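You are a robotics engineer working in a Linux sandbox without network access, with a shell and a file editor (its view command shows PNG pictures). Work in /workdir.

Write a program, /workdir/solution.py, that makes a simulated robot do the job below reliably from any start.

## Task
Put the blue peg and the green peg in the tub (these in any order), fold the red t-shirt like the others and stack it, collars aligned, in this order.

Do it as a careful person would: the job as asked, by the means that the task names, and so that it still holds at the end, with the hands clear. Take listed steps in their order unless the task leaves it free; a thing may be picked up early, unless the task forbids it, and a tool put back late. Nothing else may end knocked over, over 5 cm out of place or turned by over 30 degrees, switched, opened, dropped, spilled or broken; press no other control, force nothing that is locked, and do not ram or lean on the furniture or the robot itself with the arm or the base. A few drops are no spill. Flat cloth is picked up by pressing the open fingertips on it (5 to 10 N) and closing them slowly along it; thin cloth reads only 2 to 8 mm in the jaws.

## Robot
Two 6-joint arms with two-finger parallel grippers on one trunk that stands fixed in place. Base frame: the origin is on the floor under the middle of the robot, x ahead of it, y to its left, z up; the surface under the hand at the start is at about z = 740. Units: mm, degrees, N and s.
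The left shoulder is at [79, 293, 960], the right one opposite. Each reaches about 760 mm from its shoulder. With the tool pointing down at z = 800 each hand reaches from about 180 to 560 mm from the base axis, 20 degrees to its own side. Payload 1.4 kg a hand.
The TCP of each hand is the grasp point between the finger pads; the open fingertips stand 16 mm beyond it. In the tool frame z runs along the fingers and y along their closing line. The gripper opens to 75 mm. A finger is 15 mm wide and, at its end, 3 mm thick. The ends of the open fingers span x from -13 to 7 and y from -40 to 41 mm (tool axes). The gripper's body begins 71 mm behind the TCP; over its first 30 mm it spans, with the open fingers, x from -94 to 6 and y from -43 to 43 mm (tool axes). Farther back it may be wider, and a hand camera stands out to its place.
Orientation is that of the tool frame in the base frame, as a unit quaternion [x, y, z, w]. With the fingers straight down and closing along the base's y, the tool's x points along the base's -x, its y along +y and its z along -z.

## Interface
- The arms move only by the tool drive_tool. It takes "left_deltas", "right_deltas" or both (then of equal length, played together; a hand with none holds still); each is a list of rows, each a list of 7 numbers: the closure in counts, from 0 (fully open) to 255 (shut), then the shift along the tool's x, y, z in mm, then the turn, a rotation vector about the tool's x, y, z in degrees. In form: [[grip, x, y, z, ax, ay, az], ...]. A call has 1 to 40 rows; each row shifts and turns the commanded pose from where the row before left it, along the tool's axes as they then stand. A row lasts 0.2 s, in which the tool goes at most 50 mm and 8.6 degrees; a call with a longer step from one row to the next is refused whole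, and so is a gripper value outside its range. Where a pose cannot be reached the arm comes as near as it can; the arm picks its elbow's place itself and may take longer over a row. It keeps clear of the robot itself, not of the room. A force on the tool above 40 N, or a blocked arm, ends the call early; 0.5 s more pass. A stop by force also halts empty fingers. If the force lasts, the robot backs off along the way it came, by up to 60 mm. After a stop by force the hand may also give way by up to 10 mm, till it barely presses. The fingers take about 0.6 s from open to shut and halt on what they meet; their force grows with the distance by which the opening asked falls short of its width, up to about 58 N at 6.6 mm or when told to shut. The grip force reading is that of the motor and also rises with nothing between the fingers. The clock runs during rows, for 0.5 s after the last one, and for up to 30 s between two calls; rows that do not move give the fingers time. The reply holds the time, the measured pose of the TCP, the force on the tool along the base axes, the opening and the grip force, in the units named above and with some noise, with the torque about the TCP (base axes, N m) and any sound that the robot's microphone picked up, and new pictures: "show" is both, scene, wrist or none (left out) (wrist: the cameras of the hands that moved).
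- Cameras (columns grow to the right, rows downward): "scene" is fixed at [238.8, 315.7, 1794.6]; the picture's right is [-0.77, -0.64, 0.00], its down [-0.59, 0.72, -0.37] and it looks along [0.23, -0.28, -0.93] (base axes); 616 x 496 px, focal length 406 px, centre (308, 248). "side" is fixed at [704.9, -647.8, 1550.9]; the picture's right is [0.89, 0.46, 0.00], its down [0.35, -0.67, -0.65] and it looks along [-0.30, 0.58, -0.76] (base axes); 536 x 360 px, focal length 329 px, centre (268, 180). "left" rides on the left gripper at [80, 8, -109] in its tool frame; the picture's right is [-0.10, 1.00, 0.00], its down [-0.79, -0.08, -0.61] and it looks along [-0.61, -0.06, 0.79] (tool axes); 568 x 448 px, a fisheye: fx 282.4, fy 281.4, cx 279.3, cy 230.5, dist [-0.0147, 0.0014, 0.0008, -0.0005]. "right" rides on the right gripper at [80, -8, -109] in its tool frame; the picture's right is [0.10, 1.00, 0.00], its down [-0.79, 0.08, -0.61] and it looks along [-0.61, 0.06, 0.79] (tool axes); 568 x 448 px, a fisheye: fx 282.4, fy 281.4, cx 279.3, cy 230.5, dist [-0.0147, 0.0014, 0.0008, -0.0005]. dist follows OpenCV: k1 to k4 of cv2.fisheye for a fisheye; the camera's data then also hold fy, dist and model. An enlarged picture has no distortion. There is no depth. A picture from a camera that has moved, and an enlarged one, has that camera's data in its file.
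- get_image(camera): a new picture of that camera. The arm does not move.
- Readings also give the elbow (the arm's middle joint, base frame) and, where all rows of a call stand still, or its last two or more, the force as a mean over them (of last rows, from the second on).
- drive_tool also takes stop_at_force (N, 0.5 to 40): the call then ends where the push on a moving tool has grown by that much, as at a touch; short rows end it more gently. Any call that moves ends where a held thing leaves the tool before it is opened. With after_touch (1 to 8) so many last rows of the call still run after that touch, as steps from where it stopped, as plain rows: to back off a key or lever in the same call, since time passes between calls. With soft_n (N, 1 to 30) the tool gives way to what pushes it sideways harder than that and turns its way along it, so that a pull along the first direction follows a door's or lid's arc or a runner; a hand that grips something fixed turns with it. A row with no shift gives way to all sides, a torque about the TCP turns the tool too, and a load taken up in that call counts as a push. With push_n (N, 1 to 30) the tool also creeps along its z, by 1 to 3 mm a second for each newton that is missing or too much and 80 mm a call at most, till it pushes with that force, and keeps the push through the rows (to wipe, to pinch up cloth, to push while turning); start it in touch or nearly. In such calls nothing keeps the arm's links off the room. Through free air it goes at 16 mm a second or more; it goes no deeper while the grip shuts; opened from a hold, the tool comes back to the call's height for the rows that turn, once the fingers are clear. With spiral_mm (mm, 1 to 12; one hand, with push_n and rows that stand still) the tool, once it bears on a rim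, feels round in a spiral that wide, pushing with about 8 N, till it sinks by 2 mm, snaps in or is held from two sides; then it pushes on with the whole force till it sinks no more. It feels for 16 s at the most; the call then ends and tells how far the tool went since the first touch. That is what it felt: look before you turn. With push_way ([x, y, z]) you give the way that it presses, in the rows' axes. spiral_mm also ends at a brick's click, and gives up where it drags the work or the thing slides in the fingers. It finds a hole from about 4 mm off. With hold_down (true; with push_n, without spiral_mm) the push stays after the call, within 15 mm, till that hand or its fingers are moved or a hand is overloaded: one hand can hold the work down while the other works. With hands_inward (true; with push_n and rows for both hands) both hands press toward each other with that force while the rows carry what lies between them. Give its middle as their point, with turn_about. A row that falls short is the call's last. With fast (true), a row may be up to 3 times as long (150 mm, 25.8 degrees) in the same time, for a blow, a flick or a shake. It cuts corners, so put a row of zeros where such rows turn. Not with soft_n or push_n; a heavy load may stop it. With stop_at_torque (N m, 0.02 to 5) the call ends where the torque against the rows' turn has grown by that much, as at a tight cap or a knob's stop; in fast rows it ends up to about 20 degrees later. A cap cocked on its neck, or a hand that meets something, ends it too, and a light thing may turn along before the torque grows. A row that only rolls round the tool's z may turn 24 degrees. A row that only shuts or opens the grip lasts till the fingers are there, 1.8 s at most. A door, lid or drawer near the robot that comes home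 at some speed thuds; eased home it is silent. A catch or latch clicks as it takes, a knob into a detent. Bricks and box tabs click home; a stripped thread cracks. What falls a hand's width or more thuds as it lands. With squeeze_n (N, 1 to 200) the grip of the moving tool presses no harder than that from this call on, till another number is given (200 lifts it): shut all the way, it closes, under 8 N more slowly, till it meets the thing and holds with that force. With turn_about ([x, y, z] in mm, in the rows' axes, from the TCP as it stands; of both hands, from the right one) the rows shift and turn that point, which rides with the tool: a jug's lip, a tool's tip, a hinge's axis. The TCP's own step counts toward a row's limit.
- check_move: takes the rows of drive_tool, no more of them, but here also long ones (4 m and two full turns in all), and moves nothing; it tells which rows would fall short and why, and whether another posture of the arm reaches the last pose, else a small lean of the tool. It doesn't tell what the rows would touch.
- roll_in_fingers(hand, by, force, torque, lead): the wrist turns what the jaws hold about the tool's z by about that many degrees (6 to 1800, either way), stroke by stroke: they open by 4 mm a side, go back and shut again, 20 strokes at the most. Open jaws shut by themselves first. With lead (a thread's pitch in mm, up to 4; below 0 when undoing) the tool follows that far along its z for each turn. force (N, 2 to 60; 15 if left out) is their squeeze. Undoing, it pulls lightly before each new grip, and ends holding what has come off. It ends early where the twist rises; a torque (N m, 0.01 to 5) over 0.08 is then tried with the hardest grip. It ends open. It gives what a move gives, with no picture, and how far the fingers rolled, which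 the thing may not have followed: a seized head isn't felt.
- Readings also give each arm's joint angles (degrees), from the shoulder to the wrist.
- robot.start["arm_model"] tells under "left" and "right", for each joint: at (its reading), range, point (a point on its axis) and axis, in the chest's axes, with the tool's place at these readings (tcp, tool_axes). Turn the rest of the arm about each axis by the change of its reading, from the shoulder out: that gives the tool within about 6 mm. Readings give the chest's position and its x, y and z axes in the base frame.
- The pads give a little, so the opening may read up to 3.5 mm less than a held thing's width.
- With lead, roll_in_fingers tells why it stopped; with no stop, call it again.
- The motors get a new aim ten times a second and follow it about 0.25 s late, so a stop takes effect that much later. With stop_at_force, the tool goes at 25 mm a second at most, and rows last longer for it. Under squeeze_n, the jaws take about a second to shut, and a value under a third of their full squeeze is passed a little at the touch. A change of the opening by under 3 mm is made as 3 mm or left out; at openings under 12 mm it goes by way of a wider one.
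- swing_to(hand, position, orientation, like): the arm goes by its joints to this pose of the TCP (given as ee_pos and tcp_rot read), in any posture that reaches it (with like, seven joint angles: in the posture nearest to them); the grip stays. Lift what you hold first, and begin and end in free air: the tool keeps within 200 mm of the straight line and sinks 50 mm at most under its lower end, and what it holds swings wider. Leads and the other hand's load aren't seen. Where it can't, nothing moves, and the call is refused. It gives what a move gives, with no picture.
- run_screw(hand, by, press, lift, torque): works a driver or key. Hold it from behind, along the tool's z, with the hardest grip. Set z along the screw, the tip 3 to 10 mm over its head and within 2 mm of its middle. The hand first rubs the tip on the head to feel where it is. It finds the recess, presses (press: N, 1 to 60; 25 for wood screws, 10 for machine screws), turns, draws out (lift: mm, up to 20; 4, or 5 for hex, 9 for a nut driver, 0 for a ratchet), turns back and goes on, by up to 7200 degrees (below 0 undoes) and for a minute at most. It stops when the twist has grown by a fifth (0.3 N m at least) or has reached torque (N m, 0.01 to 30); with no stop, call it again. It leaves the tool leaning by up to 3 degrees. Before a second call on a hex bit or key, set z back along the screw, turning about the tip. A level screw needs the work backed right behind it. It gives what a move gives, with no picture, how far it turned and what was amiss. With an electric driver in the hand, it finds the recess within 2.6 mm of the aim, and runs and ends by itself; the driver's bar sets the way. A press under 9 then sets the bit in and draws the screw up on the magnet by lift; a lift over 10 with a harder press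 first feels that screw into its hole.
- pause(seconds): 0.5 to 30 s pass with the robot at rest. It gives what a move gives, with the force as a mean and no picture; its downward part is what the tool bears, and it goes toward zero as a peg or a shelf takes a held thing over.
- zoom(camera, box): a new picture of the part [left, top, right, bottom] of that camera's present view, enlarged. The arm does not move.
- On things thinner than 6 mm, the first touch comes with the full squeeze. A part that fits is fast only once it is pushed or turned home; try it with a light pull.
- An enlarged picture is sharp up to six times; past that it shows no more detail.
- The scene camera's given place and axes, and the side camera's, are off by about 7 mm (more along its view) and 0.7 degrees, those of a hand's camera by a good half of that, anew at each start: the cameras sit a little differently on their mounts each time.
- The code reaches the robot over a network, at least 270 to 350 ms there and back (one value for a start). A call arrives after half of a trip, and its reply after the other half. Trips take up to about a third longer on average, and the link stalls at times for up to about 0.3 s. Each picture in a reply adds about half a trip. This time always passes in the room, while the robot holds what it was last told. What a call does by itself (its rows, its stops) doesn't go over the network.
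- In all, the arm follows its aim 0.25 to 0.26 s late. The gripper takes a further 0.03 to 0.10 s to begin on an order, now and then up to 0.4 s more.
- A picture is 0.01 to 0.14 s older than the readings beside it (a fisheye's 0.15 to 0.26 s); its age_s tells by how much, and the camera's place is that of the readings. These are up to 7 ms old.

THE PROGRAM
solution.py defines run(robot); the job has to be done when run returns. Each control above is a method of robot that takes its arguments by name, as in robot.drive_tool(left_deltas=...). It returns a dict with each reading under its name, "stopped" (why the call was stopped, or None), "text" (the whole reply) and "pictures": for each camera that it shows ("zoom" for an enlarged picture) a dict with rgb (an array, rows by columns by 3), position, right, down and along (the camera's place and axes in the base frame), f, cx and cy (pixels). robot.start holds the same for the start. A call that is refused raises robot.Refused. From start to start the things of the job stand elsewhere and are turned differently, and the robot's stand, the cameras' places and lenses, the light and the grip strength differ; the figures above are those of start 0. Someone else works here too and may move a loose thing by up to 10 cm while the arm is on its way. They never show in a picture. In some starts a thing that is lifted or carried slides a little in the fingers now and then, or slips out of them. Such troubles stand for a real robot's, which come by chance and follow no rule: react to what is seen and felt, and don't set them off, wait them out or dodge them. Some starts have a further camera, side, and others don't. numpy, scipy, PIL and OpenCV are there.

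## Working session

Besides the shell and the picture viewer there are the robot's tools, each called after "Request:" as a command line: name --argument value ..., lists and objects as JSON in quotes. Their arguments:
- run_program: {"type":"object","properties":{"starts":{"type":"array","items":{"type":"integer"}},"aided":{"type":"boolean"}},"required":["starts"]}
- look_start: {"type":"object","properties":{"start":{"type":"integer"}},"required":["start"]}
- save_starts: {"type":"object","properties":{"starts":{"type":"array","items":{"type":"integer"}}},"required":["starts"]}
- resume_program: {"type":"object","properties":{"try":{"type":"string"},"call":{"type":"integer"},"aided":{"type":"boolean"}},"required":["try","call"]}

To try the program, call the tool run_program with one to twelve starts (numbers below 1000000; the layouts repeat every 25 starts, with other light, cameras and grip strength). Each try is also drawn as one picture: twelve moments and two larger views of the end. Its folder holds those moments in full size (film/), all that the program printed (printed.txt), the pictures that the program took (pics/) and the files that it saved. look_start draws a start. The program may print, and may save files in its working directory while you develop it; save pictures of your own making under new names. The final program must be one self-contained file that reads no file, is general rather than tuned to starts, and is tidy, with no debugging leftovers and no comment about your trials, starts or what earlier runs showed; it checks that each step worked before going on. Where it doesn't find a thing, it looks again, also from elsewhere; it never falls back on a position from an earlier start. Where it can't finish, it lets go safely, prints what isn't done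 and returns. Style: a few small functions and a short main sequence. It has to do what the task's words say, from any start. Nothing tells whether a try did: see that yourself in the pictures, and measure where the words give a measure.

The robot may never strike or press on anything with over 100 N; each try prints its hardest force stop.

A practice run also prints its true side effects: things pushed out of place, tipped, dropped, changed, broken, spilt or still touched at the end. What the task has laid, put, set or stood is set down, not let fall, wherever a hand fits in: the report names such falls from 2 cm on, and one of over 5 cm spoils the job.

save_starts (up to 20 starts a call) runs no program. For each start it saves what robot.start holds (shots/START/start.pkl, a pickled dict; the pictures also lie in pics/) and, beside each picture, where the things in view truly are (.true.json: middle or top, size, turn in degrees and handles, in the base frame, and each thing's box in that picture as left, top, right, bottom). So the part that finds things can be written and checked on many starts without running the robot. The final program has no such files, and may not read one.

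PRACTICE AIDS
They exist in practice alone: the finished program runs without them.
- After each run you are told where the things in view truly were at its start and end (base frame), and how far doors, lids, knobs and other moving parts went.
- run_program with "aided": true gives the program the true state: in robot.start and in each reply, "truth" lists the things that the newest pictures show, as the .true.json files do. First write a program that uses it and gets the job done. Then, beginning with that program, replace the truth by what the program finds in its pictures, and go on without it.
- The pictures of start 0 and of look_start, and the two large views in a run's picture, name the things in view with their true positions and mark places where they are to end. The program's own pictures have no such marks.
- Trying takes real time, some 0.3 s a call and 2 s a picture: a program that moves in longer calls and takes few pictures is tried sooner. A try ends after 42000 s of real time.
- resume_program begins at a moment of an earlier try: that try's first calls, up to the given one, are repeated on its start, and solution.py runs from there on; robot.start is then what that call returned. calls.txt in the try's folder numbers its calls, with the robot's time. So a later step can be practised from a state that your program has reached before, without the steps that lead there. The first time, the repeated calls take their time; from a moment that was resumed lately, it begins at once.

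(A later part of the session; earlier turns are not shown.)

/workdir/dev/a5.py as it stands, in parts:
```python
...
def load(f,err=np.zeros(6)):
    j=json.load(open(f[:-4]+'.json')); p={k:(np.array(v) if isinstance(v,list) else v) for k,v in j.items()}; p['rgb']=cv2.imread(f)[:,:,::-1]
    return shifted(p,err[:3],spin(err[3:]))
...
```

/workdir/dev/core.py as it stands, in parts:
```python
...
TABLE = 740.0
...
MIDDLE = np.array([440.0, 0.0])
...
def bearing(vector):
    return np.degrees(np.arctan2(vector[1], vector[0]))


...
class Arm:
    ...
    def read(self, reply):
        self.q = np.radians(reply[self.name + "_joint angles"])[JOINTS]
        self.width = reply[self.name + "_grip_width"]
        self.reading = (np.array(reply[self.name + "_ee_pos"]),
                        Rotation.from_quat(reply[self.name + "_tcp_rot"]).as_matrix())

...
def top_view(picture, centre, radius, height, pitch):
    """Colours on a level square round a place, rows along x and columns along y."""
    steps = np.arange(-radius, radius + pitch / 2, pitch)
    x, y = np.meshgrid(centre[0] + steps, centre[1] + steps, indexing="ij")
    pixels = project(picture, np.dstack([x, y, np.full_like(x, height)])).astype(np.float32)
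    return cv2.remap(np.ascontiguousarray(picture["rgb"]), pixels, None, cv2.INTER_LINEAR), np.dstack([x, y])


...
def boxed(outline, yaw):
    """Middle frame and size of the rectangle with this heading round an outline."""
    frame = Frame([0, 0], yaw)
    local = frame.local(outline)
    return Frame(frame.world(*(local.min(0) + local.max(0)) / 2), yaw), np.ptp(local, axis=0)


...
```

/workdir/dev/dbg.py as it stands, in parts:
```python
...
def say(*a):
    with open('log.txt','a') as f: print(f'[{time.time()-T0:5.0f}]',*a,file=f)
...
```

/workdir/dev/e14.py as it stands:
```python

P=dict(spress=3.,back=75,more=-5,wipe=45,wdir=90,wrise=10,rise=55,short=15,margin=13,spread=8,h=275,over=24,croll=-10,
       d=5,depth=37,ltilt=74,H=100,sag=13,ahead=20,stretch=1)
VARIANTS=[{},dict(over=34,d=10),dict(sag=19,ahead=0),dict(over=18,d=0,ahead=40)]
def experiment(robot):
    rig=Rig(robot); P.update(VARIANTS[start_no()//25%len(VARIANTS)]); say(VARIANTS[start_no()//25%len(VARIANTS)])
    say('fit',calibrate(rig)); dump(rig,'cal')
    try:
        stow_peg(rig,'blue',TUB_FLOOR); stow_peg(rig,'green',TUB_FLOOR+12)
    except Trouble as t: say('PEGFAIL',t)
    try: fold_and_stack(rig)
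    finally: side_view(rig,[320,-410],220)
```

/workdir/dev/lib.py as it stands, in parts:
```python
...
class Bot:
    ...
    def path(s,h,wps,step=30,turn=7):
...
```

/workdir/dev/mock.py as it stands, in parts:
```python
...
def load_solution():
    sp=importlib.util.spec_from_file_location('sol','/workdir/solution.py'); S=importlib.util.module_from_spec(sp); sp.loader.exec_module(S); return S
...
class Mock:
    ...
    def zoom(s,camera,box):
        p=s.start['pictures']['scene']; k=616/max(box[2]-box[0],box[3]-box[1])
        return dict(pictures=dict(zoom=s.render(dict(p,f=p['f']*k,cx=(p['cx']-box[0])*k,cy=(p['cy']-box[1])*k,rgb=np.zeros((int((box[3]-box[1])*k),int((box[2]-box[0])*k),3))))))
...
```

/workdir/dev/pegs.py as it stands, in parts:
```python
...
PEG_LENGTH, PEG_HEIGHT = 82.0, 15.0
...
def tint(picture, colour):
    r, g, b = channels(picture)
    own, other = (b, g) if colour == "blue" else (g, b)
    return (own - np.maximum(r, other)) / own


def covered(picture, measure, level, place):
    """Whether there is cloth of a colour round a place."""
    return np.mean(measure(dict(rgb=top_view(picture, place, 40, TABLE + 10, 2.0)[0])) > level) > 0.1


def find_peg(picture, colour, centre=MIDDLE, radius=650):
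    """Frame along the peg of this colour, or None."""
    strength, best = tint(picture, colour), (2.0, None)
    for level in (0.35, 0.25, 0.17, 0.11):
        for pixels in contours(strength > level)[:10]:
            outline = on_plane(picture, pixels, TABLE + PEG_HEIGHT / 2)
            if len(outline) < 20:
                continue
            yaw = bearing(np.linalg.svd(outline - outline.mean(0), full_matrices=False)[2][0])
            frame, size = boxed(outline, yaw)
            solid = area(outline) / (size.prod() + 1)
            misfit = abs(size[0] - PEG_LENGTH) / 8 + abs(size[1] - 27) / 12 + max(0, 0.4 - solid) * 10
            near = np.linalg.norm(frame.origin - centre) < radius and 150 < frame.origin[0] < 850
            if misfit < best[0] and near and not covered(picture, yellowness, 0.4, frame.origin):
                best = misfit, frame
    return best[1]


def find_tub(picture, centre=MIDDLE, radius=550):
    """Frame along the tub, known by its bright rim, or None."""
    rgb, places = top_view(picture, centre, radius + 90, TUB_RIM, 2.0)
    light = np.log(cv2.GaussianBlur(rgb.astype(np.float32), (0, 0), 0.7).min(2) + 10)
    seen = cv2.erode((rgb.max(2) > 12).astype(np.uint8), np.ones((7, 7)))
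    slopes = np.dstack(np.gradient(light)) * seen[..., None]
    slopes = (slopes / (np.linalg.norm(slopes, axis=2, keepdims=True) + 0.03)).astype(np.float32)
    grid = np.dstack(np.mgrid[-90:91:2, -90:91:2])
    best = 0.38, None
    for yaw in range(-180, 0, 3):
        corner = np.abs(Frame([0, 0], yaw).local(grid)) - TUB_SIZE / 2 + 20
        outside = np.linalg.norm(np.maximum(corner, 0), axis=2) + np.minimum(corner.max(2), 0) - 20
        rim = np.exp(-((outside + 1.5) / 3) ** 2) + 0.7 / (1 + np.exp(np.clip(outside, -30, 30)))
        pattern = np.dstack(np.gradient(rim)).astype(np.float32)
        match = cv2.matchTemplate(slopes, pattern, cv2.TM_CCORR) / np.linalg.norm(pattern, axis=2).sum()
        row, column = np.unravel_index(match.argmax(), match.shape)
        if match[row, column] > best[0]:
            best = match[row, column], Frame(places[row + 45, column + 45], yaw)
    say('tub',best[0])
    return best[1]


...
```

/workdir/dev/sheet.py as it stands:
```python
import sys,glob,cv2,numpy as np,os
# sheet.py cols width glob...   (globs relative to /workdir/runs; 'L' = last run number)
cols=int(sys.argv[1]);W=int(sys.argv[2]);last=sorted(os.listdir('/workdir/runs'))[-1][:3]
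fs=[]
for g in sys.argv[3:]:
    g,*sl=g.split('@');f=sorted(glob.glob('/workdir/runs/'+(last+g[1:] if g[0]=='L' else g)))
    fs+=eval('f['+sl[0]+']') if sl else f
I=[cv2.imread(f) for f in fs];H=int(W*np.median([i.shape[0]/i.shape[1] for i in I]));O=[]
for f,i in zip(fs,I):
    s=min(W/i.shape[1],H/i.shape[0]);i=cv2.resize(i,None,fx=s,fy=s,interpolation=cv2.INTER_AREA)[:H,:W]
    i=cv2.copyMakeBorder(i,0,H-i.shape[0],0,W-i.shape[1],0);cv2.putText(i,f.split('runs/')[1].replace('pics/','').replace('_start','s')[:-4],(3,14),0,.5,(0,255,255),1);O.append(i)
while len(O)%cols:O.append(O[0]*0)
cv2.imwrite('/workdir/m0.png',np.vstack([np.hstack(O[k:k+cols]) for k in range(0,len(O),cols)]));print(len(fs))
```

View /workdir/m0.png

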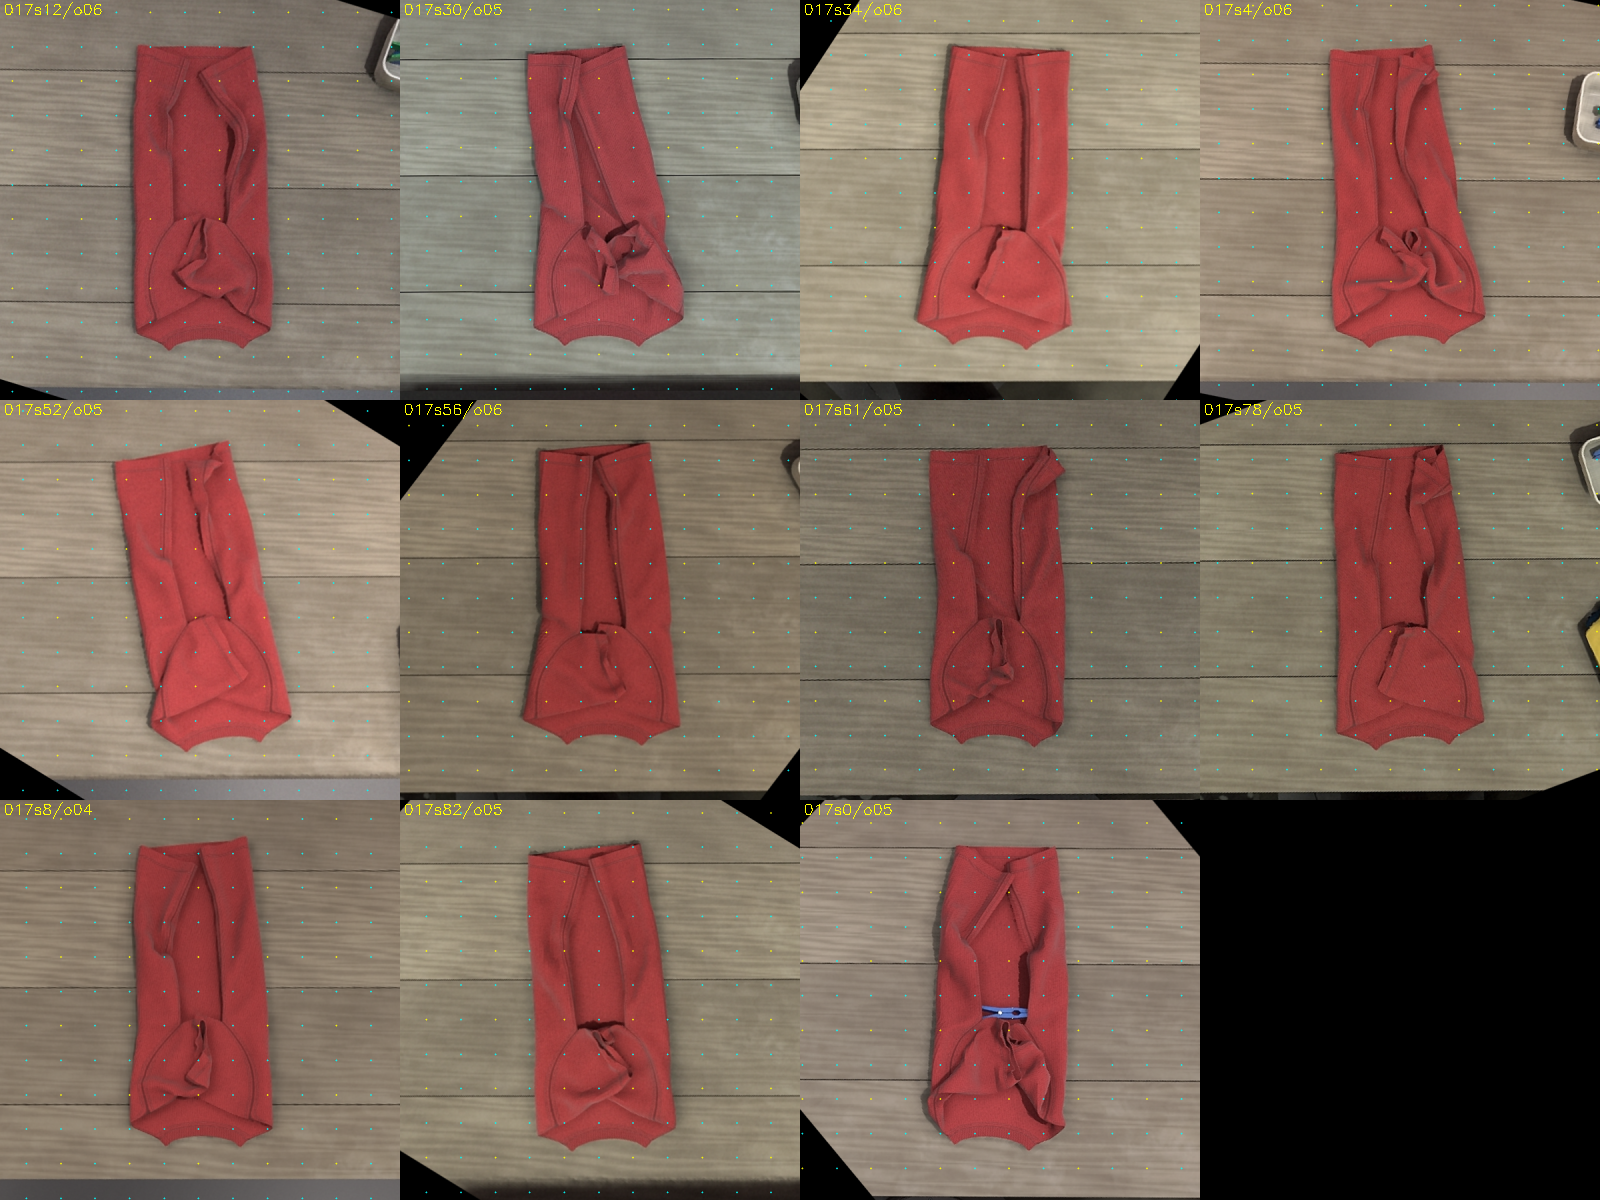

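```bash
cd /workdir/dev; python3 - <<'E'
import glob,os
fs=[]
for s in (61,78,4,8,52,34):
    d=f'/workdir/runs/017_start{s}'
    L=sorted(glob.glob(d+'/pics/*.png'))
    # the picture pair with both wrists at pinch (first time after last single), then zoom
    names=[os.path.basename(f) for f in L]
    both=[n[:3] for n in names if n.endswith('left.png') and n[:3]+'_right.png' in names and n[:3]!='000']
    k=both[0]; z=[n for n in names if n.endswith('zoom.png') and n[:3]>k]
    fs.append(f'017_start{s}/pics/'+z[0]); 
os.system('python3 sheet.py 3 530 '+' '.join(fs))
E
ls ../runs/017_start61/film; grep -n "" ../runs/017_start61/calls.txt | tail -45 | cut -c1-120 | head -30
```

```text
6
00_0s.png
01_24s.png
02_41s.png
03_67s.png
04_86s.png
05_113s.png
06_138s.png
07_179s.png
08_212s.png
09_268s.png
10_318s.png
11_381s.png
120:120 275.9 s drive_tool
121:121 278.1 s drive_tool
122:122 281.1 s drive_tool
123:123 285.6 s drive_tool
124:124 288.7 s drive_tool
125:125 289.9 s drive_tool
126:126 292.2 s swing_to
127:127 292.6 s zoom
128:128 294.9 s swing_to
129:129 297.0 s swing_to
130:130 300.6 s drive_tool
131:131 302.0 s drive_tool
132:132 304.4 s drive_tool
133:133 307.4 s drive_tool
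134:134 310.7 s drive_tool
135:135 311.0 s zoom
136:136 315.3 s drive_tool
137:137 318.1 s drive_tool
138:138 319.4 s drive_tool
139:139 321.5 s swing_to
140:140 323.7 s swing_to
141:141 324.1 s zoom
142:142 326.0 s swing_to
143:143 329.6 s drive_tool
144:144 331.4 s swing_to
145:145 331.7 s zoom
146:146 332.2 s zoom
147:147 334.4 s swing_to
148:148 336.5 s swing_to
149:149 339.6 s drive_tool
```

View /workdir/m0.png

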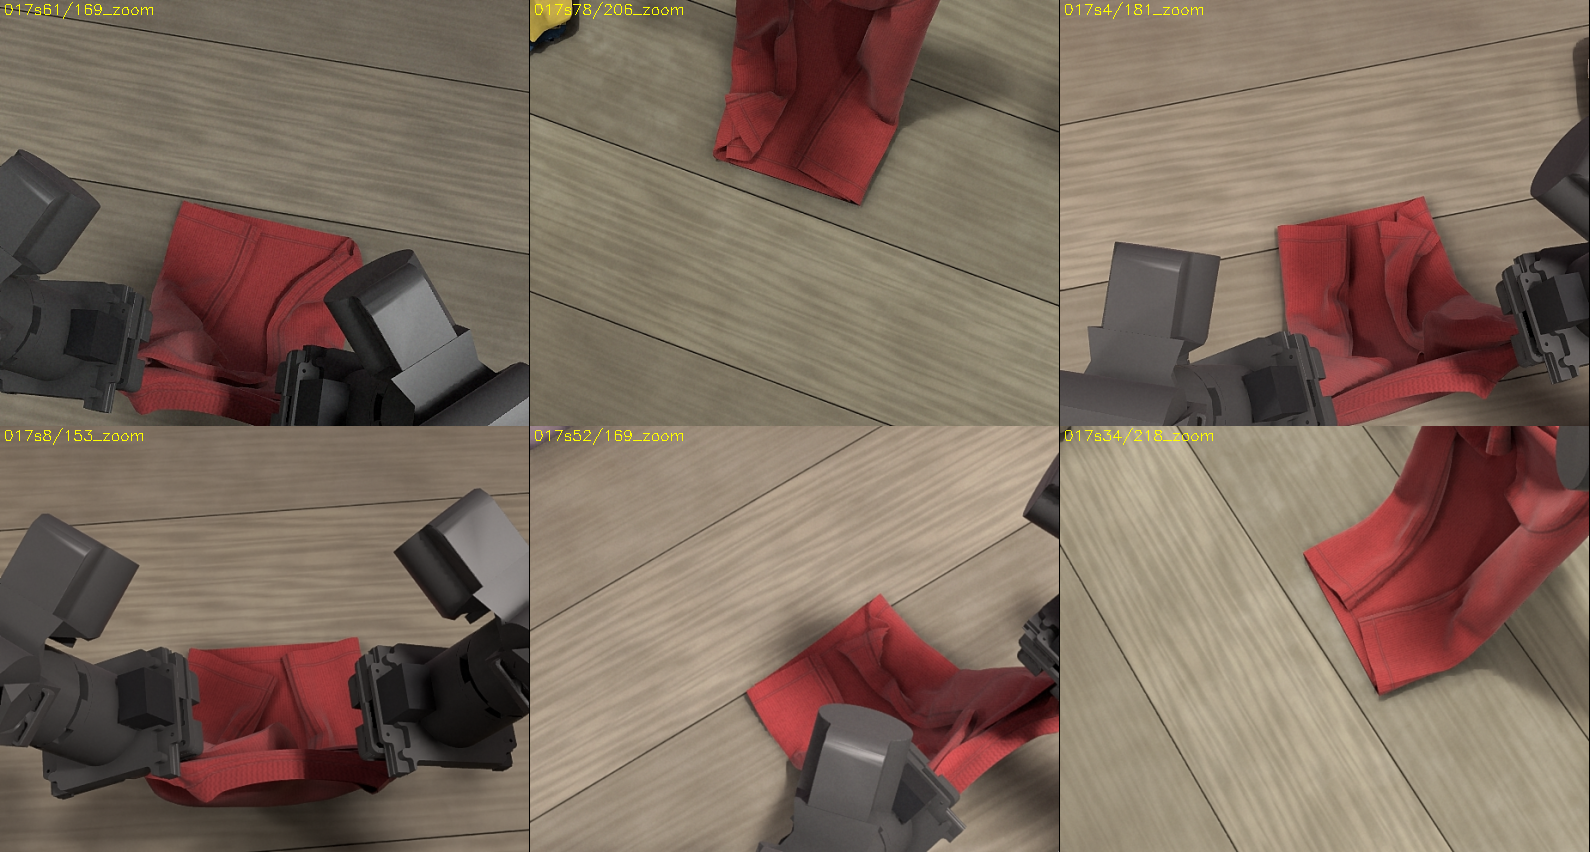

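```bash
cd /workdir/runs; for s in 26 52 78 4 30 56 82 8 34 61 12; do echo "== $s"; grep -E "take_peg . goal.* 820\. \]" 017_start$s/log.txt | awk '{printf "%s ", $0}' | grep -oE "take_peg [lr]|w [0-9.]+" | tr '\n' ' ' | sed 's/take_peg //g'; echo; done; grep -B3 -m2 "not where" 017_start78/log.txt | cut -c1-200; grep -B3 -m1 "not where" 017_start34/log.txt | cut -c1-200; grep -B8 -A3 -m1 "cannot reach" 017_start61/log.txt | cut -c1-200; ls 017_start78/pics | sed -n 34,70p | grep png | tr '\n' ' '; ls 017_start34/pics | sed -n 34,70p | grep png | tr '\n' ' '; cat ../dev/a5.py
```

```text
== 26
l w 19.1 r w 18.0 l w 17.3 r w 22.0 r w 19.4 r w 23.0 r w 18.4 
== 52
l w 17.5 r w 17.5 l w 19.3 r w 19.1 
== 78
l w 18.2 r w 19.1 l w 18.2 r w 16.5 
== 4
l w 18.7 r w 22.6 l w 17.2 r w 16.8 
== 30
l w 17.5 r w 17.5 l w 17.5 r w 17.1 
== 56
l w 18.9 l w 17.9 r w 17.0 
== 82
l w 18.7 r w 19.1 l w 17.2 r w 17.2 
== 8
l w 17.0 r w 19.8 l w 17.0 r w 19.5 
== 34
l w 17.9 r w 19.4 l w 17.5 r w 17.3 
== 61
l w 16.8 l w 18.4 r w 17.4 
== 12
l w 18.9 r w 19.4 l w 17.2 r w 15.8 
[  388]  137.2 retreat l goal [385.   13.2 885. ] off [ 3.1 -1.1  4.8] rot [-0.6 -1.1 -0.3] F [ 0.   0.7 -0.8] w 34.0 
[  396] tub 0.5411815
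[  409]  147.2 take_peg l goal [191.4 522.6 825. ] off [ 0.9  1.7 -0.3] rot [-0.1 -0.4  0.2] F [ 2.8  3.2 -0.7] w 50.8 
[  409] TROUBLE the green peg is not where it was seen
--
[  415]  150.8 let_go_safely l goal [191.4 522.6 885. ] off [5.5 8.4 2.1] rot [ 1.3 -2.   0.1] F [ 0.9 -1.5 -2.5] w 34.0 
[  421] tub 0.53839874
[  431]  158.6 take_peg l goal [188.2 524.5 825. ] off [ 1.3 -0.   0.1] rot [-0.  -0.2  0.1] F [ 1.9  3.8 -0.4] w 49.8 
[  431] TROUBLE the green peg is not where it was seen
[  414]  151.1 views l goal [343.7 464.1 956.5] off [ 1.2  0.7 -0.5] rot [-0.  -0.2 -0. ] F [0.  0.2 0.1] w 34.6 
[  419] tub 0.7055844
[  432]  160.1 take_peg l goal [433.7 499.2 825. ] off [ 2.6 -0.7  1.3] rot [ 0.7 -0.1  0.2] F [-0.1  0.2  2.5] w 49.6 
[  432] TROUBLE the green peg is not where it was seen
[  468] peg green [408.2   5.4] 122 was [407.   5.] 120
[  483]  149.3 touch_down r goal [408.2   5.4 742. ] off [-0.2  1.4 -1. ] rot [ 0.1 -0.1 -0.2] F [0.9 2.1 7.6] w 48.8 
[  694]  154.1 take_peg r goal [408.3   4.7 745. ] off [-1.8 -1.7 -1.1] rot [-0.3  0.2 -0.5] F [2.  1.8 0. ] w 17.4 
[  740]  155.8 take_peg r goal [408.2   5.4 820. ] off [-0.3 -0.6 -3.6] rot [0.3 0.1 0.3] F [ 0.5 -0.1 -2.7] w 17.4 
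[  761]  161.9 put_in_tub r goal [ 707.4 -393.3  840. ] off [ 3.8 -1.7  8.4] rot [ 1.1 -0.1  0.4] F [1.1 0.9 1.3] w 17.0 
[  762] tub 0.4762709
[  762] TUB [ 700. -392.] -102 was [ 692. -386.] -102 tip [ 707.4 -393.3  771.8] [ 0.5 -0.1 -0.8]
[  762]  161.9 set_down r goal [ 707.4 -393.3  840. ] off [ 3.8 -1.7  8.4] rot [ 1.1 -0.1  0.4] F [1.1 0.9 1.3] w 17.0 
[  762] TROUBLE the right hand cannot reach [ 715. -399.  820.]
[  788]  169.2 let_go_safely r goal [ 707.4 -393.3  750. ] off [ 3.3 -2.5  7.3] rot [ 1.3 -0.2  0.4] F [-4.   0.3  3.8] w 16.6 
[  798]  171.4 let_go_safely r goal [ 707.4 -393.3  750. ] off [ 7.4 -2.3 12.3] rot [ 2.1 -0.2  0.2] F [-5.1  0.6  3. ] w 34.2 
[  802]  172.7 let_go_safely r goal [ 707.4 -393.3  770. ] off [-0.2 -1.7 -3.7] rot [-0.2  0.2  0.1] F [ 0.1 -0.6 -2.3] w 34.2 
024_right.png 027_zoom.png 028_zoom.png 031_left.png 045_zoom.png 046_zoom.png 049_right.png 054_right.png 060_right.png 062_zoom.png 063_zoom.png 066_left.png 079_zoom.png 080_zoom.png 082_left.png 087_zoom.png 088_zoom.png 091_left.png 095_zoom.png 024_right.png 027_zoom.png 028_zoom.png 031_left.png 045_zoom.png 047_left.png 050_left.png 053_zoom.png 055_right.png 061_right.png 067_right.png 069_zoom.png 070_zoom.png 073_left.png 086_zoom.png 088_left.png 090_zoom.png 093_left.png 098_zoom.png import sys,glob,json,re
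sys.path.insert(0,'/workdir/dev')
from core import *
np.set_printoptions(precision=0,suppress=True,linewidth=200)
def load(f,err=np.zeros(6)):
    j=json.load(open(f[:-4]+'.json')); p={k:(np.array(v) if isinstance(v,list) else v) for k,v in j.items()}; p['rgb']=cv2.imread(f)[:,:,::-1]
    return shifted(p,err[:3],spin(err[3:]))
if __name__=='__main__':
  for d in sorted(glob.glob('/workdir/runs/'+sys.argv[1]+'_*')):
    err=np.array(eval(open(d+'/state_cal.txt').read())['scene_error'])
    P=[load(f,err) for f in sorted(glob.glob(d+'/pics/*zoom.png'))]; P=[p for p in P if np.linalg.norm(p['position']-P[0]['position'])<30]
    sh,loc=flat_shirt(on_plane(P[1],red_contour(P[1]),CLOTH)); L=loc[:,0].max(); print(d[-9:]); f=sh
    for i,p in enumerate(P[2:]):
        o=on_plane(p,red_contour(p),CLOTH+2); u,v=loc.T
        keep=((u<40)&(abs(v)<60))|((u>L-12)&(abs(v)<60))
        if i<2: keep|=v<0
        f=follow(f,loc[keep][::2],o); l=f.local(o)
        print(i,sh.local(f.origin),round(f.yaw-sh.yaw,1),*[np.array([ (s*l[abs(l[:,0]-u)<4,1]).max() for u in (35,100,160,220,280,340,400,430)]) for s in (1,-1)])
```

```bash
cd /workdir/dev; python3 sheet.py 3 530 017_start78/pics/079_zoom.png 017_start78/pics/082_left.png 017_start34/pics/086_zoom.png 017_start34/pics/088_left.png 017_start34/pics/093_left.png 017_start34/pics/045_zoom.png; grep -E "peg (blue|green)" ../runs/017_start{78,34}/log.txt | cut -c9-
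```

```text
6
017_start78/log.txt:[  114] peg blue [466.4 272.3] 44 was [463.  269.2] 42
017_start78/log.txt:[  182] peg blue [408.1   2.4] 5 was [394.3  -0.1] 5
017_start78/log.txt:[  337] peg green [440.3 349.7] -22 was [437.1 348.6] -21
017_start78/log.txt:[  561] peg green [399.8   4.8] -70 was [402.2  -5.1] -71
017_start34/log.txt:[  110] peg blue [580.5 272. ] 18 was [574.8 270.9] 17
017_start34/log.txt:[  190] peg blue [404.5  -2.3] -20 was [402.8 -10.4] -21
017_start34/log.txt:[  333] peg green [428.3 369.2] 84 was [423.1 369.2] 84
017_start34/log.txt:[  548] peg green [405.9   2.8] 32 was [403.9  -8.5] 33
```

View /workdir/m0.png

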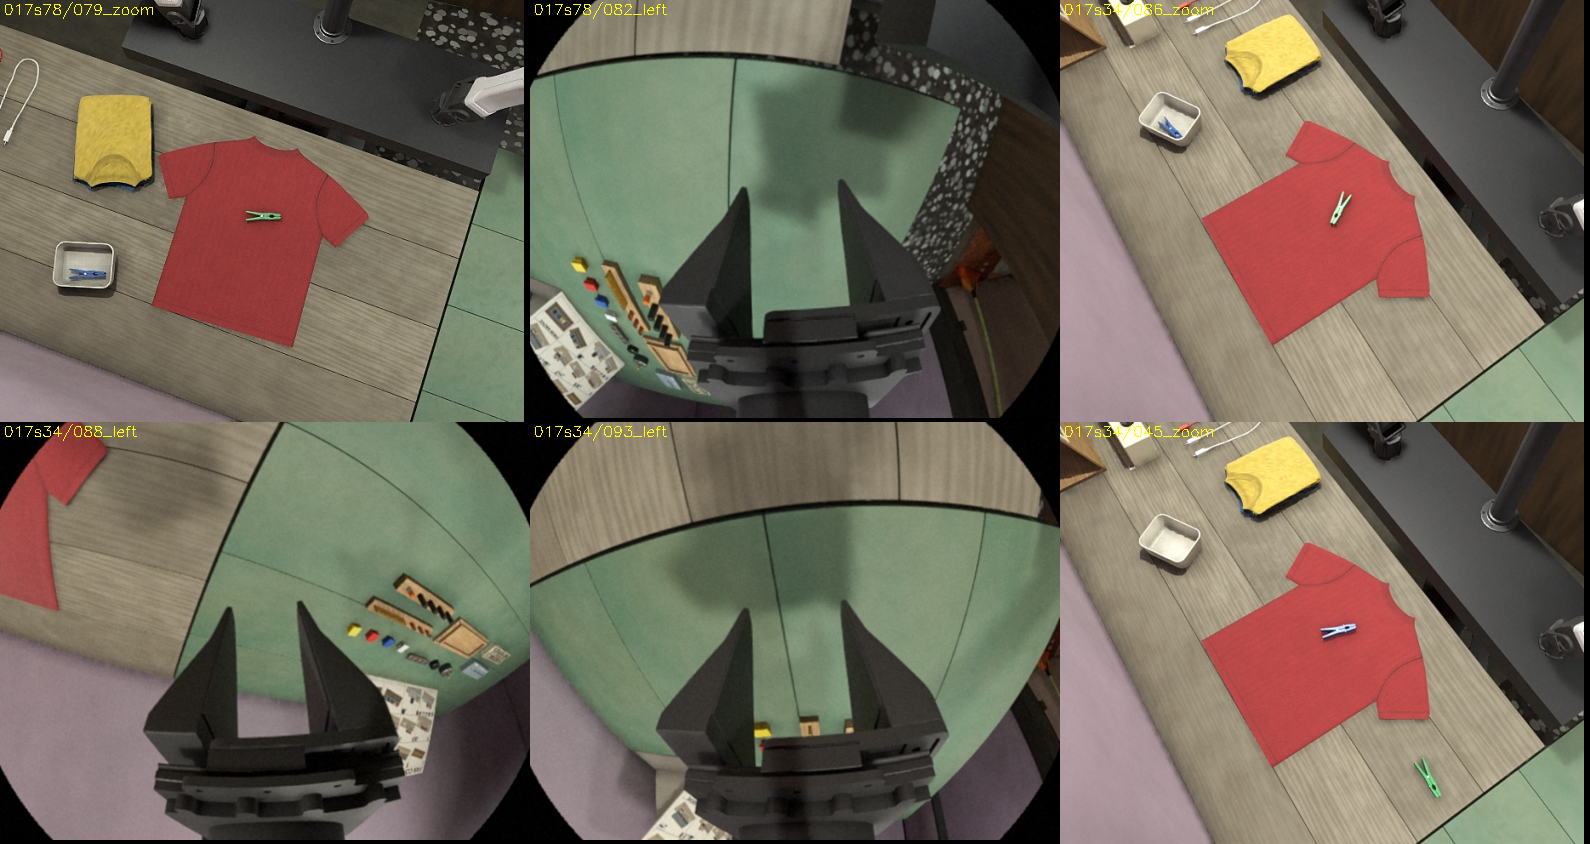

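```bash
cd /workdir/dev; cat b4.py | head -40; ls ../runs | cut -c1-3 | uniq -c | tr '\n' ' '; grep -l "peg blue" ../runs/*/log.txt | cut -c9-11 | uniq -c; ls ../shots; nproc
```

```text
import sys,glob,json,pickle,os
from mock import *
from a5 import load
S=load_solution(); S.say=lambda *a:None
# yellow finder on real pictures
for n in range(13):
    st=pickle.load(open(f'/workdir/shots/{n}/start.pkl','rb')); o=S.yellow_outline(st['pictures']['scene']); 
    print(n,None if o is None else (S.centroid(o)-PILES[n][:2],round(S.area(o))),[(c,(lambda f:None if f is None else f.origin)(S.find_peg(st['pictures']['scene'],c))) for c in('blue','green')])
for d in sorted(glob.glob('/workdir/runs/01[24]_*')):
    n=int(d.split('start')[1])%25; p=load(sorted(glob.glob(d+'/pics/*zoom.png'))[1]); o=S.yellow_outline(p)
    print(d[-12:],None if o is None else (S.centroid(o)-PILES[n][:2],round(S.area(o))),end=' ')
    if '014' in d and os.path.exists(d+'/o1.png'):
        p=load(sorted(glob.glob(d+'/pics/*right.png'))[-1]); o=S.yellow_outline(p,np.array(PILES[n][:2]),260); f,size=S.boxed(o,S.mirror_axis(o).yaw); print(f.origin,f.yaw,size,f.local(S.centroid(o)),end='')
    print()
# tub poses
for n in range(13):
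    T={t['name']:t for t in json.load(open(f'/workdir/shots/{n}/pics/000_scene.true.json'))['things']}; t=T['peg tub']; a=S.Arm('right',st)
    try: tip,fr=S.tub_pose(a,S.Frame(t['top'][:2],t['yaw']),744,np.array([1.,0,0])); print(n,tip,fr[:,2],a.reaches(S.at(tip,S.CARRY+10)-25*fr[:,2],fr,22))
    except S.Trouble as e: print(n,e)
      1 002       1 003       3 004       2 005       4 006       6 007       1 008       1 009       6 010       6 011       8 012       1 013      10 014       1 015       1 016      12 017      10 014
     12 017
0
1
10
11
12
2
3
4
5
6
7
8
9
2
```

```bash
cd /workdir/dev; cat mock.py; python3 - <<'E'
import pickle
s=pickle.load(open('/workdir/shots/0/start.pkl','rb'))
print(s['arm_model']['left']['range'],s['arm_model']['left']['at'])
E
```

```text
import sys,os,pickle,json,importlib.util,traceback,copy
import numpy as np,cv2
from scipy.spatial.transform import Rotation
def load_solution():
    sp=importlib.util.spec_from_file_location('sol','/workdir/solution.py'); S=importlib.util.module_from_spec(sp); sp.loader.exec_module(S); return S
FLAT=np.array([(0,55),(22,125),(35,165),(111,256),(199,200),(185,164),(443,163)],float)
def side_poly(stage):
    return [FLAT,np.array([(0,55),(22,125),(100,196),(160,232),(220,170),(280,105),(340,88),(443,80)]),np.array([(0,55),(22,96),(160,90),(443,79)])][stage]
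YEL=np.array([(100,0),(112,50),(92,92),(-110,85)],float); YEL=np.r_[YEL,YEL[:0:-1]*[1,-1]]
class Mock:
    class Refused(Exception): pass
    def __init__(s,S,n,shirt=None,pile=None):
        s.S=S; s.start=pickle.load(open(f'/workdir/shots/{n}/start.pkl','rb')); s.arms={k:S.Arm(k,s.start) for k in S.SIDE}
        s.cmd={k:a.reading for k,a in s.arms.items()}; s.w=dict(left=75.,right=75.); s.t=0; s.shirt=shirt; s.pile=pile; s.stage={1:0,-1:0}; s.poly=None; s.warn=set(); s.cache={}
        s.mount={}
        for k,a in s.arms.items():
            p=s.start['pictures'][k]; t,R=a.reading; s.mount[k]=(R.T@(p['position']-t),{x:R.T@np.array(p[x]) for x in('right','down','along')})
    def polygon(s):
        if s.poly is not None: return s.poly
        return s.shirt.origin+np.r_[[[12,0]],side_poly(s.stage[1]),side_poly(s.stage[-1])[::-1]*[1,-1]]@s.shirt.axes
    def render(s,p):
        S=s.S; im=np.zeros(p['rgb'].shape,np.uint8); im[:]=(140,128,112)
        for poly,z,c in ((s.pile.origin+YEL@s.pile.axes,774,(220,190,60)),(s.polygon(),getattr(s,'z',744),(170,55,60))):
            d=np.concatenate([np.linspace(a,b,30) for a,b in zip(poly,np.roll(poly,-1,0))]); cv2.fillPoly(im,[np.clip(S.project(p,np.c_[d,np.full(len(d),z)]),-5000,5000).round().astype(np.int32)],c)
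        return dict(p,rgb=im)
    def reply(s,show=None,hands=()):
        r=dict(stopped=None,text='',time_s=s.t,pictures={})
        for k,a in s.arms.items():
            t,R=a.chain(a.q)[:2]; j=np.zeros(7); j[s.S.JOINTS]=np.degrees(a.q)
            r.update({k+'_joint angles':j,k+'_grip_width':s.w[k],k+'_ee_pos':t,k+'_tcp_rot':Rotation.from_matrix(R).as_quat(),k+'_wrist_force':[0,0,0]})
            if show and k in hands: r['pictures'][k]=s.render(dict(s.start['pictures'][k],position=t+R@s.mount[k][0],**{x:R@v for x,v in s.mount[k][1].items()}))
        return r
    def goto(s,k,t,R,seed):
        a=s.arms[k]; s.cmd[k]=(t,R); a.q,miss=a.inverse(t+R@s.S.FINGERTIP,R,a.q if seed else None); tip=t+R@s.S.FINGERTIP; cam=tip+R@[80,0,-125]
        who=[f.name for f in traceback.extract_stack() if f.filename.endswith('solution.py') and f.name not in('play','move','_logged','together','peek','swing')][-2:]
        if miss>2: s.warn.add(f'{k} miss {who}')
        if abs(cam[1])<450 and cam[0]<186 and cam[2]<885: s.warn.add(f'{k} camera {who}')
        if abs(tip[1])<450 and tip[2]<850 and tip[0]<170+60*abs(R[0,1])**.5: s.warn.add(f'{k} tip {who}')
    def drive_tool(s,left_deltas=None,right_deltas=None,show=None,**o):
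        hands=[]
        for k,rows in (('left',left_deltas),('right',right_deltas)):
            if not rows: continue
            hands.append(k); assert len(rows)<=40
            for g,*d in rows:
                assert np.linalg.norm(d[:3])<=50 and np.linalg.norm(d[3:])<=8.6 and 0<=g<=255
                t,R=s.cmd[k]; s.goto(k,t+R@d[:3],R@s.S.spin(np.radians(d[3:])),True); s.w[k]=max(7,75*(1-g/255))
        s.t+=0.8+0.2*len(left_deltas or right_deltas); return s.reply(show,hands)
    def swing_to(s,hand,position,orientation):
        s.goto(hand,np.array(position),Rotation.from_quat(orientation).as_matrix(),False); s.t+=2; return s.reply()
    def zoom(s,camera,box):
        p=s.start['pictures']['scene']; k=616/max(box[2]-box[0],box[3]-box[1])
        return dict(pictures=dict(zoom=s.render(dict(p,f=p['f']*k,cx=(p['cx']-box[0])*k,cy=(p['cy']-box[1])*k,rgb=np.zeros((int((box[3]-box[1])*k),int((box[2]-box[0])*k),3))))))
def trial(n,shirt,pile):
    S=load_solution(); S.FRICTION_LAG*=0; S.LAG_PER_REACH*=0; S.STEADY_SAG*=0; S.STIFFNESS*=1e6
    m=Mock(S,n,S.Frame(shirt[:2],shirt[2]),S.Frame(pile[:2],pile[2])); log=[]
    S.say=lambda *a: log.append(' '.join(map(str,a))); S.say_picture=S.dump=lambda *a,**k:None
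    if hasattr(S,'_move'): S.Rig.move=S._move
    def after(name,fn):
        f=getattr(S,name)
        def g(*a,**k): r=f(*a,**k); fn(*a); return r
        setattr(S,name,g)
    def hem(rig,sh,side,*a): m.stage[side]=1; m.shirt.origin[0]+=9
    def slv(rig,sh,side,*a): m.stage[side]=2
    after('fold_hem',hem); after('fold_sleeve',slv)
    td=S.Rig.touch_down
    def touch(rig,stage):
        who=[f.name for f in traceback.extract_stack()]
        if 'slide_into_reach' in who: m.shirt.origin[0]=S.COLLAR_X
        if 'fold_collar' in who: m.poly=m.shirt.origin+np.array([(50,90),(242,80),(242,-80),(50,-90)])@m.shirt.axes
        return td(rig,stage)
    S.Rig.touch_down=touch
    def col(*a): m.poly=m.shirt.world(140,0)+YEL@m.shirt.axes*1.03; m.z=754
    def stk(*a): m.poly=m.pile.origin+YEL@m.pile.axes*1.03; m.z=794
    after('fold_collar',col); after('stack',stk)
    rig=S.Rig(m)
    try: S.fold_and_stack(rig)
    except Exception: log.append('FAILED '+traceback.format_exc()[-500:])
    return log,m.warn
PILES=[(339,-402,4),(276,-421,-1),(298,-392,3),(355,-392,20),(289,-352,10),(272,-333,-2),(347,-464,-20),(319,-392,0),(291,-449,12),(311,-453,-2),(342,-431,6),(327,-391,11),(290,-488,23)]
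if __name__=='__main__':
    import re; os.chdir('/tmp')
    for n in map(int,sys.argv[2:] or range(13)):
        T={t['name']:t for t in json.load(open(f'/workdir/shots/{n}/pics/000_scene.true.json'))['things']}['red t-shirt']
        nk=np.array(T['neck'][:2]); h=np.array(T['own_corners'])[:2,:2].mean(0); yaw=np.degrees(np.arctan2(*(h-nk)[::-1]))
        log,warn=trial(n,(nk[0]-12,nk[1],yaw),PILES[n]); print('==',n,warn or '')
        for l in log:
            if re.search(sys.argv[1],l): print('  ',l)
[[-148.0, 173.0], [-88.0, 118.0], [0.0, 0.0], [2.0, 175.0], [-88.0, 88.0], [2.0, 178.0], [-118.0, 118.0]] [19.36, 17.63, 0.0, 90.39, 70.82, 90.81, 18.53]
```

```bash
cd /workdir/dev; cp pegs.py pegs_v2.py; cp cloth.py cloth_v2.py; cp core.py core_v3.py; python3 - <<'E'
import re
s=open('pegs.py').read()
a=s.index('def find_peg'); b=s.index('def find_tub')
new='''def find_peg(picture, colour, centre=MIDDLE, radius=650):
    """Frame along the peg of this colour, or None."""
    rgb, places = top_view(picture, centre, radius + 50, TABLE + PEG_HEIGHT / 2, 1.5)
    strength, best = tint(dict(rgb=rgb), colour), (2.2, None)
    for level in (0.35, 0.25, 0.17, 0.1, 0.0, -0.2):
        _, labels, stats, _ = cv2.connectedComponentsWithStats((strength > level).astype(np.uint8))
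        for label in np.flatnonzero((stats[:, 4] > 200) & (stats[:, 2:4].max(1) < 75)):
            blob = (labels == label).astype(np.uint8)
            ring = cv2.dilate(blob, np.ones((15, 15))) - cv2.dilate(blob, np.ones((7, 7)))
            own, around = np.percentile(strength[blob > 0], 80), np.percentile(strength[ring > 0], 80)
            points = places[blob > 0]
            frame, size = boxed(points, bearing(np.linalg.svd(points - points.mean(0), full_matrices=False)[2][0]))
            misfit = abs(size[0] - PEG_LENGTH) / 8 + abs(size[1] - 26) / 12 + max(0, 0.3 - own + around) * 8
            near = np.linalg.norm(frame.origin - centre) < radius and 150 < frame.origin[0] < 850
            say('cand',colour,level,frame.origin,size,round(float(own),2),round(float(around),2),round(misfit,2)) if misfit<3 and near and own>0.03 and DEBUG else 0
            if misfit < best[0] and own > 0.08 and near and not covered(picture, yellowness, 0.4, frame.origin):
                best = misfit, frame
    return best[1]


'''
open('pegs.py','w').write(s[:a]+new+s[b:])
E
echo "DEBUG=False" >> dbg.py
./mk.sh dbg.py pegs.py cloth.py e14.py
cat > b5.py <<'E'
import sys,glob,json,pickle,os,time
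from mock import *
from a5 import load
S=load_solution(); L=[]; S.say=lambda *a:L.append(a); S.DEBUG=True
def show(p,c,*a):
    L.clear(); f=S.find_peg(p,c,*a)
    if f is None: return 'NONE '+str([(l[3].round(),l[4].round(),l[5:]) for l in L][:2])
    mine=min((l for l in L if np.linalg.norm(l[3]-f.origin)<1e-6),key=lambda l:l[-1]); other=[l[-1] for l in L if np.linalg.norm(l[3]-f.origin)>30 and l[5]>.08]
    return f"{f.origin.round().astype(int)} m{mine[-1]:.1f} o{mine[5]:.2f}"+(f" alt{min(other):.1f}" if other else '')
for d in sorted(glob.glob('/workdir/runs/017_*')):
    err=np.array(eval(open(d+'/state_cal.txt').read())['scene_error'])
    Z=[p for p in (load(f,err) for f in sorted(glob.glob(d+'/pics/*zoom.png'))[1:9])]
    Z=[p for p in Z if p['f']<1.15*Z[0]['f']]
    print(d[-8:])
    for c in ('blue','green'):
        out=[]
        for p in Z[::2]: out.append(show(p,c))
        print('  ',c[0],' | '.join(out))
E
time python3 b5.py
```

```text
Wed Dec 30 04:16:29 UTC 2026
7_start0
   b [421 394] m0.1 o0.36 | [484 396] m0.1 o0.39 | [408   5] m0.2 o0.34 alt2.2 | [409   5] m0.3 o0.34
   g [552 403] m0.0 o0.38 | [552 403] m0.0 o0.37 | [552 404] m0.0 o0.38 | [552 404] m0.0 o0.38
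_start12
   b [470 254] m0.2 o0.39 alt0.7 | [403  -1] m0.1 o0.40 alt0.8 | [ 627 -387] m0.1 o0.41 alt0.8 | [ 627 -388] m0.2 o0.41 alt0.8
   g [367 259] m0.2 o0.31 | [367 260] m0.2 o0.30 | [367 259] m0.2 o0.30 | [403   1] m0.1 o0.36
_start26
   b [637 305] m0.2 o0.41 alt1.7 | [404   6] m0.4 o0.34 alt2.2 | [ 565 -349] m0.4 o0.31 alt2.4 | [ 565 -349] m0.4 o0.32 alt1.2
   g [231 250] m0.1 o0.28 | [230 250] m0.1 o0.28 | [230 250] m0.2 o0.28 | [403   5] m0.7 o0.30
_start30
   b [536 462] m0.4 o0.33 alt1.4 | [397  -5] m0.3 o0.25 | [ 573 -266] m0.3 o0.35 alt1.2 | [ 573 -266] m0.3 o0.36
   g [316 399] m0.9 o0.25 | [316 399] m1.0 o0.24 | [317 399] m1.0 o0.24 | [404   4] m0.4 o0.19
_start34
   b [575 271] m0.1 o0.32 alt2.0 | [399  -6] m0.1 o0.16 alt1.7 | [ 633 -407] m0.7 o0.29 alt1.9 | [ 633 -407] m0.7 o0.29 alt2.1
   g [422 369] m0.1 o0.34 | [422 369] m0.1 o0.34 | [422 369] m0.1 o0.34 | [399  -4] m0.3 o0.14
7_start4
   b [352 389] m0.1 o0.34 | [401  -1] m0.1 o0.35 | [ 533 -238] m0.1 o0.35 | [ 533 -238] m0.1 o0.35
   g [621 432] m0.2 o0.45 | [622 432] m0.2 o0.43 | [621 432] m0.2 o0.43 | [392  -6] m0.4 o0.21
_start52
   b [599 301] m0.2 o0.39 | [401  -5] m0.2 o0.34 | [ 536 -436] m0.8 o0.32 | [ 536 -436] m0.8 o0.32
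   g [240 350] m0.3 o0.28 | [240 350] m0.3 o0.28 | [240 350] m0.3 o0.28 | [392  -1] m0.7 o0.31
_start56
   b [423 325] m0.1 o0.33 alt2.1 | [395  -5] m0.1 o0.22 alt2.1 | [ 645 -313] m0.3 o0.29 alt2.2 | [ 645 -313] m0.3 o0.29 alt2.0
   g [511 253] m0.1 o0.37 | [511 253] m0.2 o0.37 | [511 253] m0.1 o0.37 | [403  -6] m0.2 o0.20
_start61
   b [488 267] m0.3 o0.36 | [409   1] m0.4 o0.38 | [ 712 -403] m0.9 o0.42 | [ 712 -403] m0.9 o0.42
   g [508 402] m0.2 o0.42 | [508 402] m0.2 o0.42 | [508 402] m0.2 o0.42 | [407   4] m0.3 o0.35
_start78
   b [463 269] m0.2 o0.30 alt1.3 | [395   0] m0.5 o0.27 alt1.5 | [ 661 -334] m0.2 o0.27 alt1.7 | [ 661 -333] m0.1 o0.27 alt1.3
   g [437 348] m0.2 o0.31 | [437 348] m0.2 o0.30 | [437 348] m0.1 o0.31 | [397  -4] m0.4 o0.29
7_start8
   b [494 435] m0.3 o0.41 | [405   1] m0.2 o0.40 | [ 552 -456] m0.2 o0.39 | [ 552 -456] m0.2 o0.39
   g [461 311] m0.2 o0.45 | [461 311] m0.2 o0.45 | [461 311] m0.2 o0.45 | [408   2] m0.1 o0.38
_start82
   b [374 379] m0.4 o0.30 alt1.1 | [397  -1] m0.1 o0.37 alt2.5 | [ 584 -392] m0.2 o0.24 alt2.4 | [ 584 -392] m0.2 o0.24 alt1.1
   g [465 395] m0.3 o0.46 | [465 395] m0.3 o0.46 | [465 395] m0.3 o0.46 | [394   4] m0.4 o0.36
real	0m10.072s
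user	0m8.692s
sys	0m1.741s
```

```bash
cd /workdir/dev; cat > b6.py <<'E'
exec(open('b5.py').read().split('for d in sorted')[0].replace("and l[5]>.08]","and l[5]>.08 and not S.covered(p,S.yellowness,.4,l[3])]"))
for d in sorted(glob.glob('/workdir/runs/017_*')):
    err=np.array(eval(open(d+'/state_cal.txt').read())['scene_error'])
    Z=[load(f,err) for f in sorted(glob.glob(d+'/pics/*zoom.png'))[1:2]]
    out=[show(Z[0],c) for c in ('blue','green')]
    # hover pictures: hand pictures whose tip is near a logged peg
    pegs=[(l.split()[3] if l.split()[2]=='peg' else l.split()[2],np.array(l.split('[')[2].split(']')[0].split(),float)) for l in open(d+'/log.txt') if '] peg ' in l]
    H=[load(f) for f in sorted(glob.glob(d+'/pics/*t.png'))[14:]]
    seen=set()
    for c,xy in pegs[:4]:
        for i,p in enumerate(H):
            if i not in seen and np.linalg.norm(p['position'][:2]-xy)<170 and p['position'][2]<990:
                seen.add(i); out.append(c[0]+str(xy.round().astype(int))+show(p,c,xy,130)); break
    print(d[-8:],' | '.join(out))
E
python3 b6.py
```

```text
7_start0 [421 394] m0.1 o0.36 | [552 403] m0.0 o0.38 | b[420 395][442 400] m0.7 o0.41 | b[485 396][508 400] m0.5 o0.42 | b[406  13][415  33] m0.9 o0.41 | b[407  13][415  33] m0.9 o0.41
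_start12 [470 254] m0.2 o0.39 alt0.7 | [367 259] m0.2 o0.31 | b[470 260][485 268] m0.6 o0.38 | b[404   0][416   6] m0.6 o0.41 | g[364 262][382 270] m0.6 o0.40 | g[412   4][426  10] m0.4 o0.42
_start26 [637 305] m0.2 o0.41 | [231 250] m0.1 o0.28 | b[644 301][665 302] m1.1 o0.44 | b[409   7][411  21] m0.5 o0.38 | g[235 249][252 248] m0.5 o0.36 | g[408   8][409  20] m0.9 o0.40
_start30 [536 462] m0.4 o0.33 alt1.4 | [316 399] m0.9 o0.25 | b[540 464][534 466] m0.5 o0.44 | b[405  -4][398 -12] m0.2 o0.45 | g[319 400][314 403] m0.5 o0.41 | g[411   6][405  -4] m0.3 o0.38
_start34 [575 271] m0.1 o0.32 | [422 369] m0.1 o0.34 | b[580 272][567 276] m0.5 o0.40 | b[404  -2][401 -12] m0.5 o0.42 | g[428 369][414 367] m0.4 o0.45 | g[406   3][402  -5] m0.6 o0.42
7_start4 [352 389] m0.1 o0.34 | [621 432] m0.2 o0.45 | b[355 386][366 393] m0.5 o0.38 | b[400   6][411  23] m1.0 o0.37 | g[627 434][629 443] m0.5 o0.44 | g[394  -2][409  12] m2.0 o0.39
_start52 [599 301] m0.2 o0.39 | [240 350] m0.3 o0.28 | b[607 297][595 305] m0.3 o0.42 | b[399  -2][396  -4] m0.4 o0.40 | g[247 351][235 353] m0.3 o0.42 | g[392   2][389   1] m0.5 o0.40
_start56 [423 325] m0.1 o0.33 | [511 253] m0.1 o0.37 | b[428 326][424 318] m0.3 o0.39 | b[397  -9][402 -15] m0.5 o0.43 | g[512 254][508 247] m0.2 o0.43 | g[409  -6][415 -12] m0.4 o0.43
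_start61 [488 267] m0.3 o0.36 | [508 402] m0.2 o0.42 | b[483 272][500 272] m0.5 o0.39 | b[409   0][408  -2] m0.3 o0.43 | g[506 409][526 409] m0.8 o0.43 | g[408   5][409   0] m0.4 o0.41
_start78 [463 269] m0.2 o0.30 | [437 348] m0.2 o0.31 | b[466 272][469 273] m0.5 o0.39 | b[408   2][408  -2] m0.4 o0.41 | g[440 350][446 349] m0.6 o0.41 | g[400   5][401   3] m0.3 o0.40
7_start8 [494 435] m0.3 o0.41 | [461 311] m0.2 o0.45 | b[486 436][499 432] m0.4 o0.42 | b[398   3][400   1] m0.4 o0.41 | g[457 311][466 303] m0.3 o0.34 | g[405   6][405   3] m0.4 o0.40
_start82 [374 379] m0.4 o0.30 | [465 395] m0.3 o0.46 | b[375 377][370 380] m0.5 o0.42 | b[405  -1][408   0] m0.8 o0.43 | g[468 394][466 399] m0.5 o0.42 | g[403   1][409  -2] m0.5 o0.41
```

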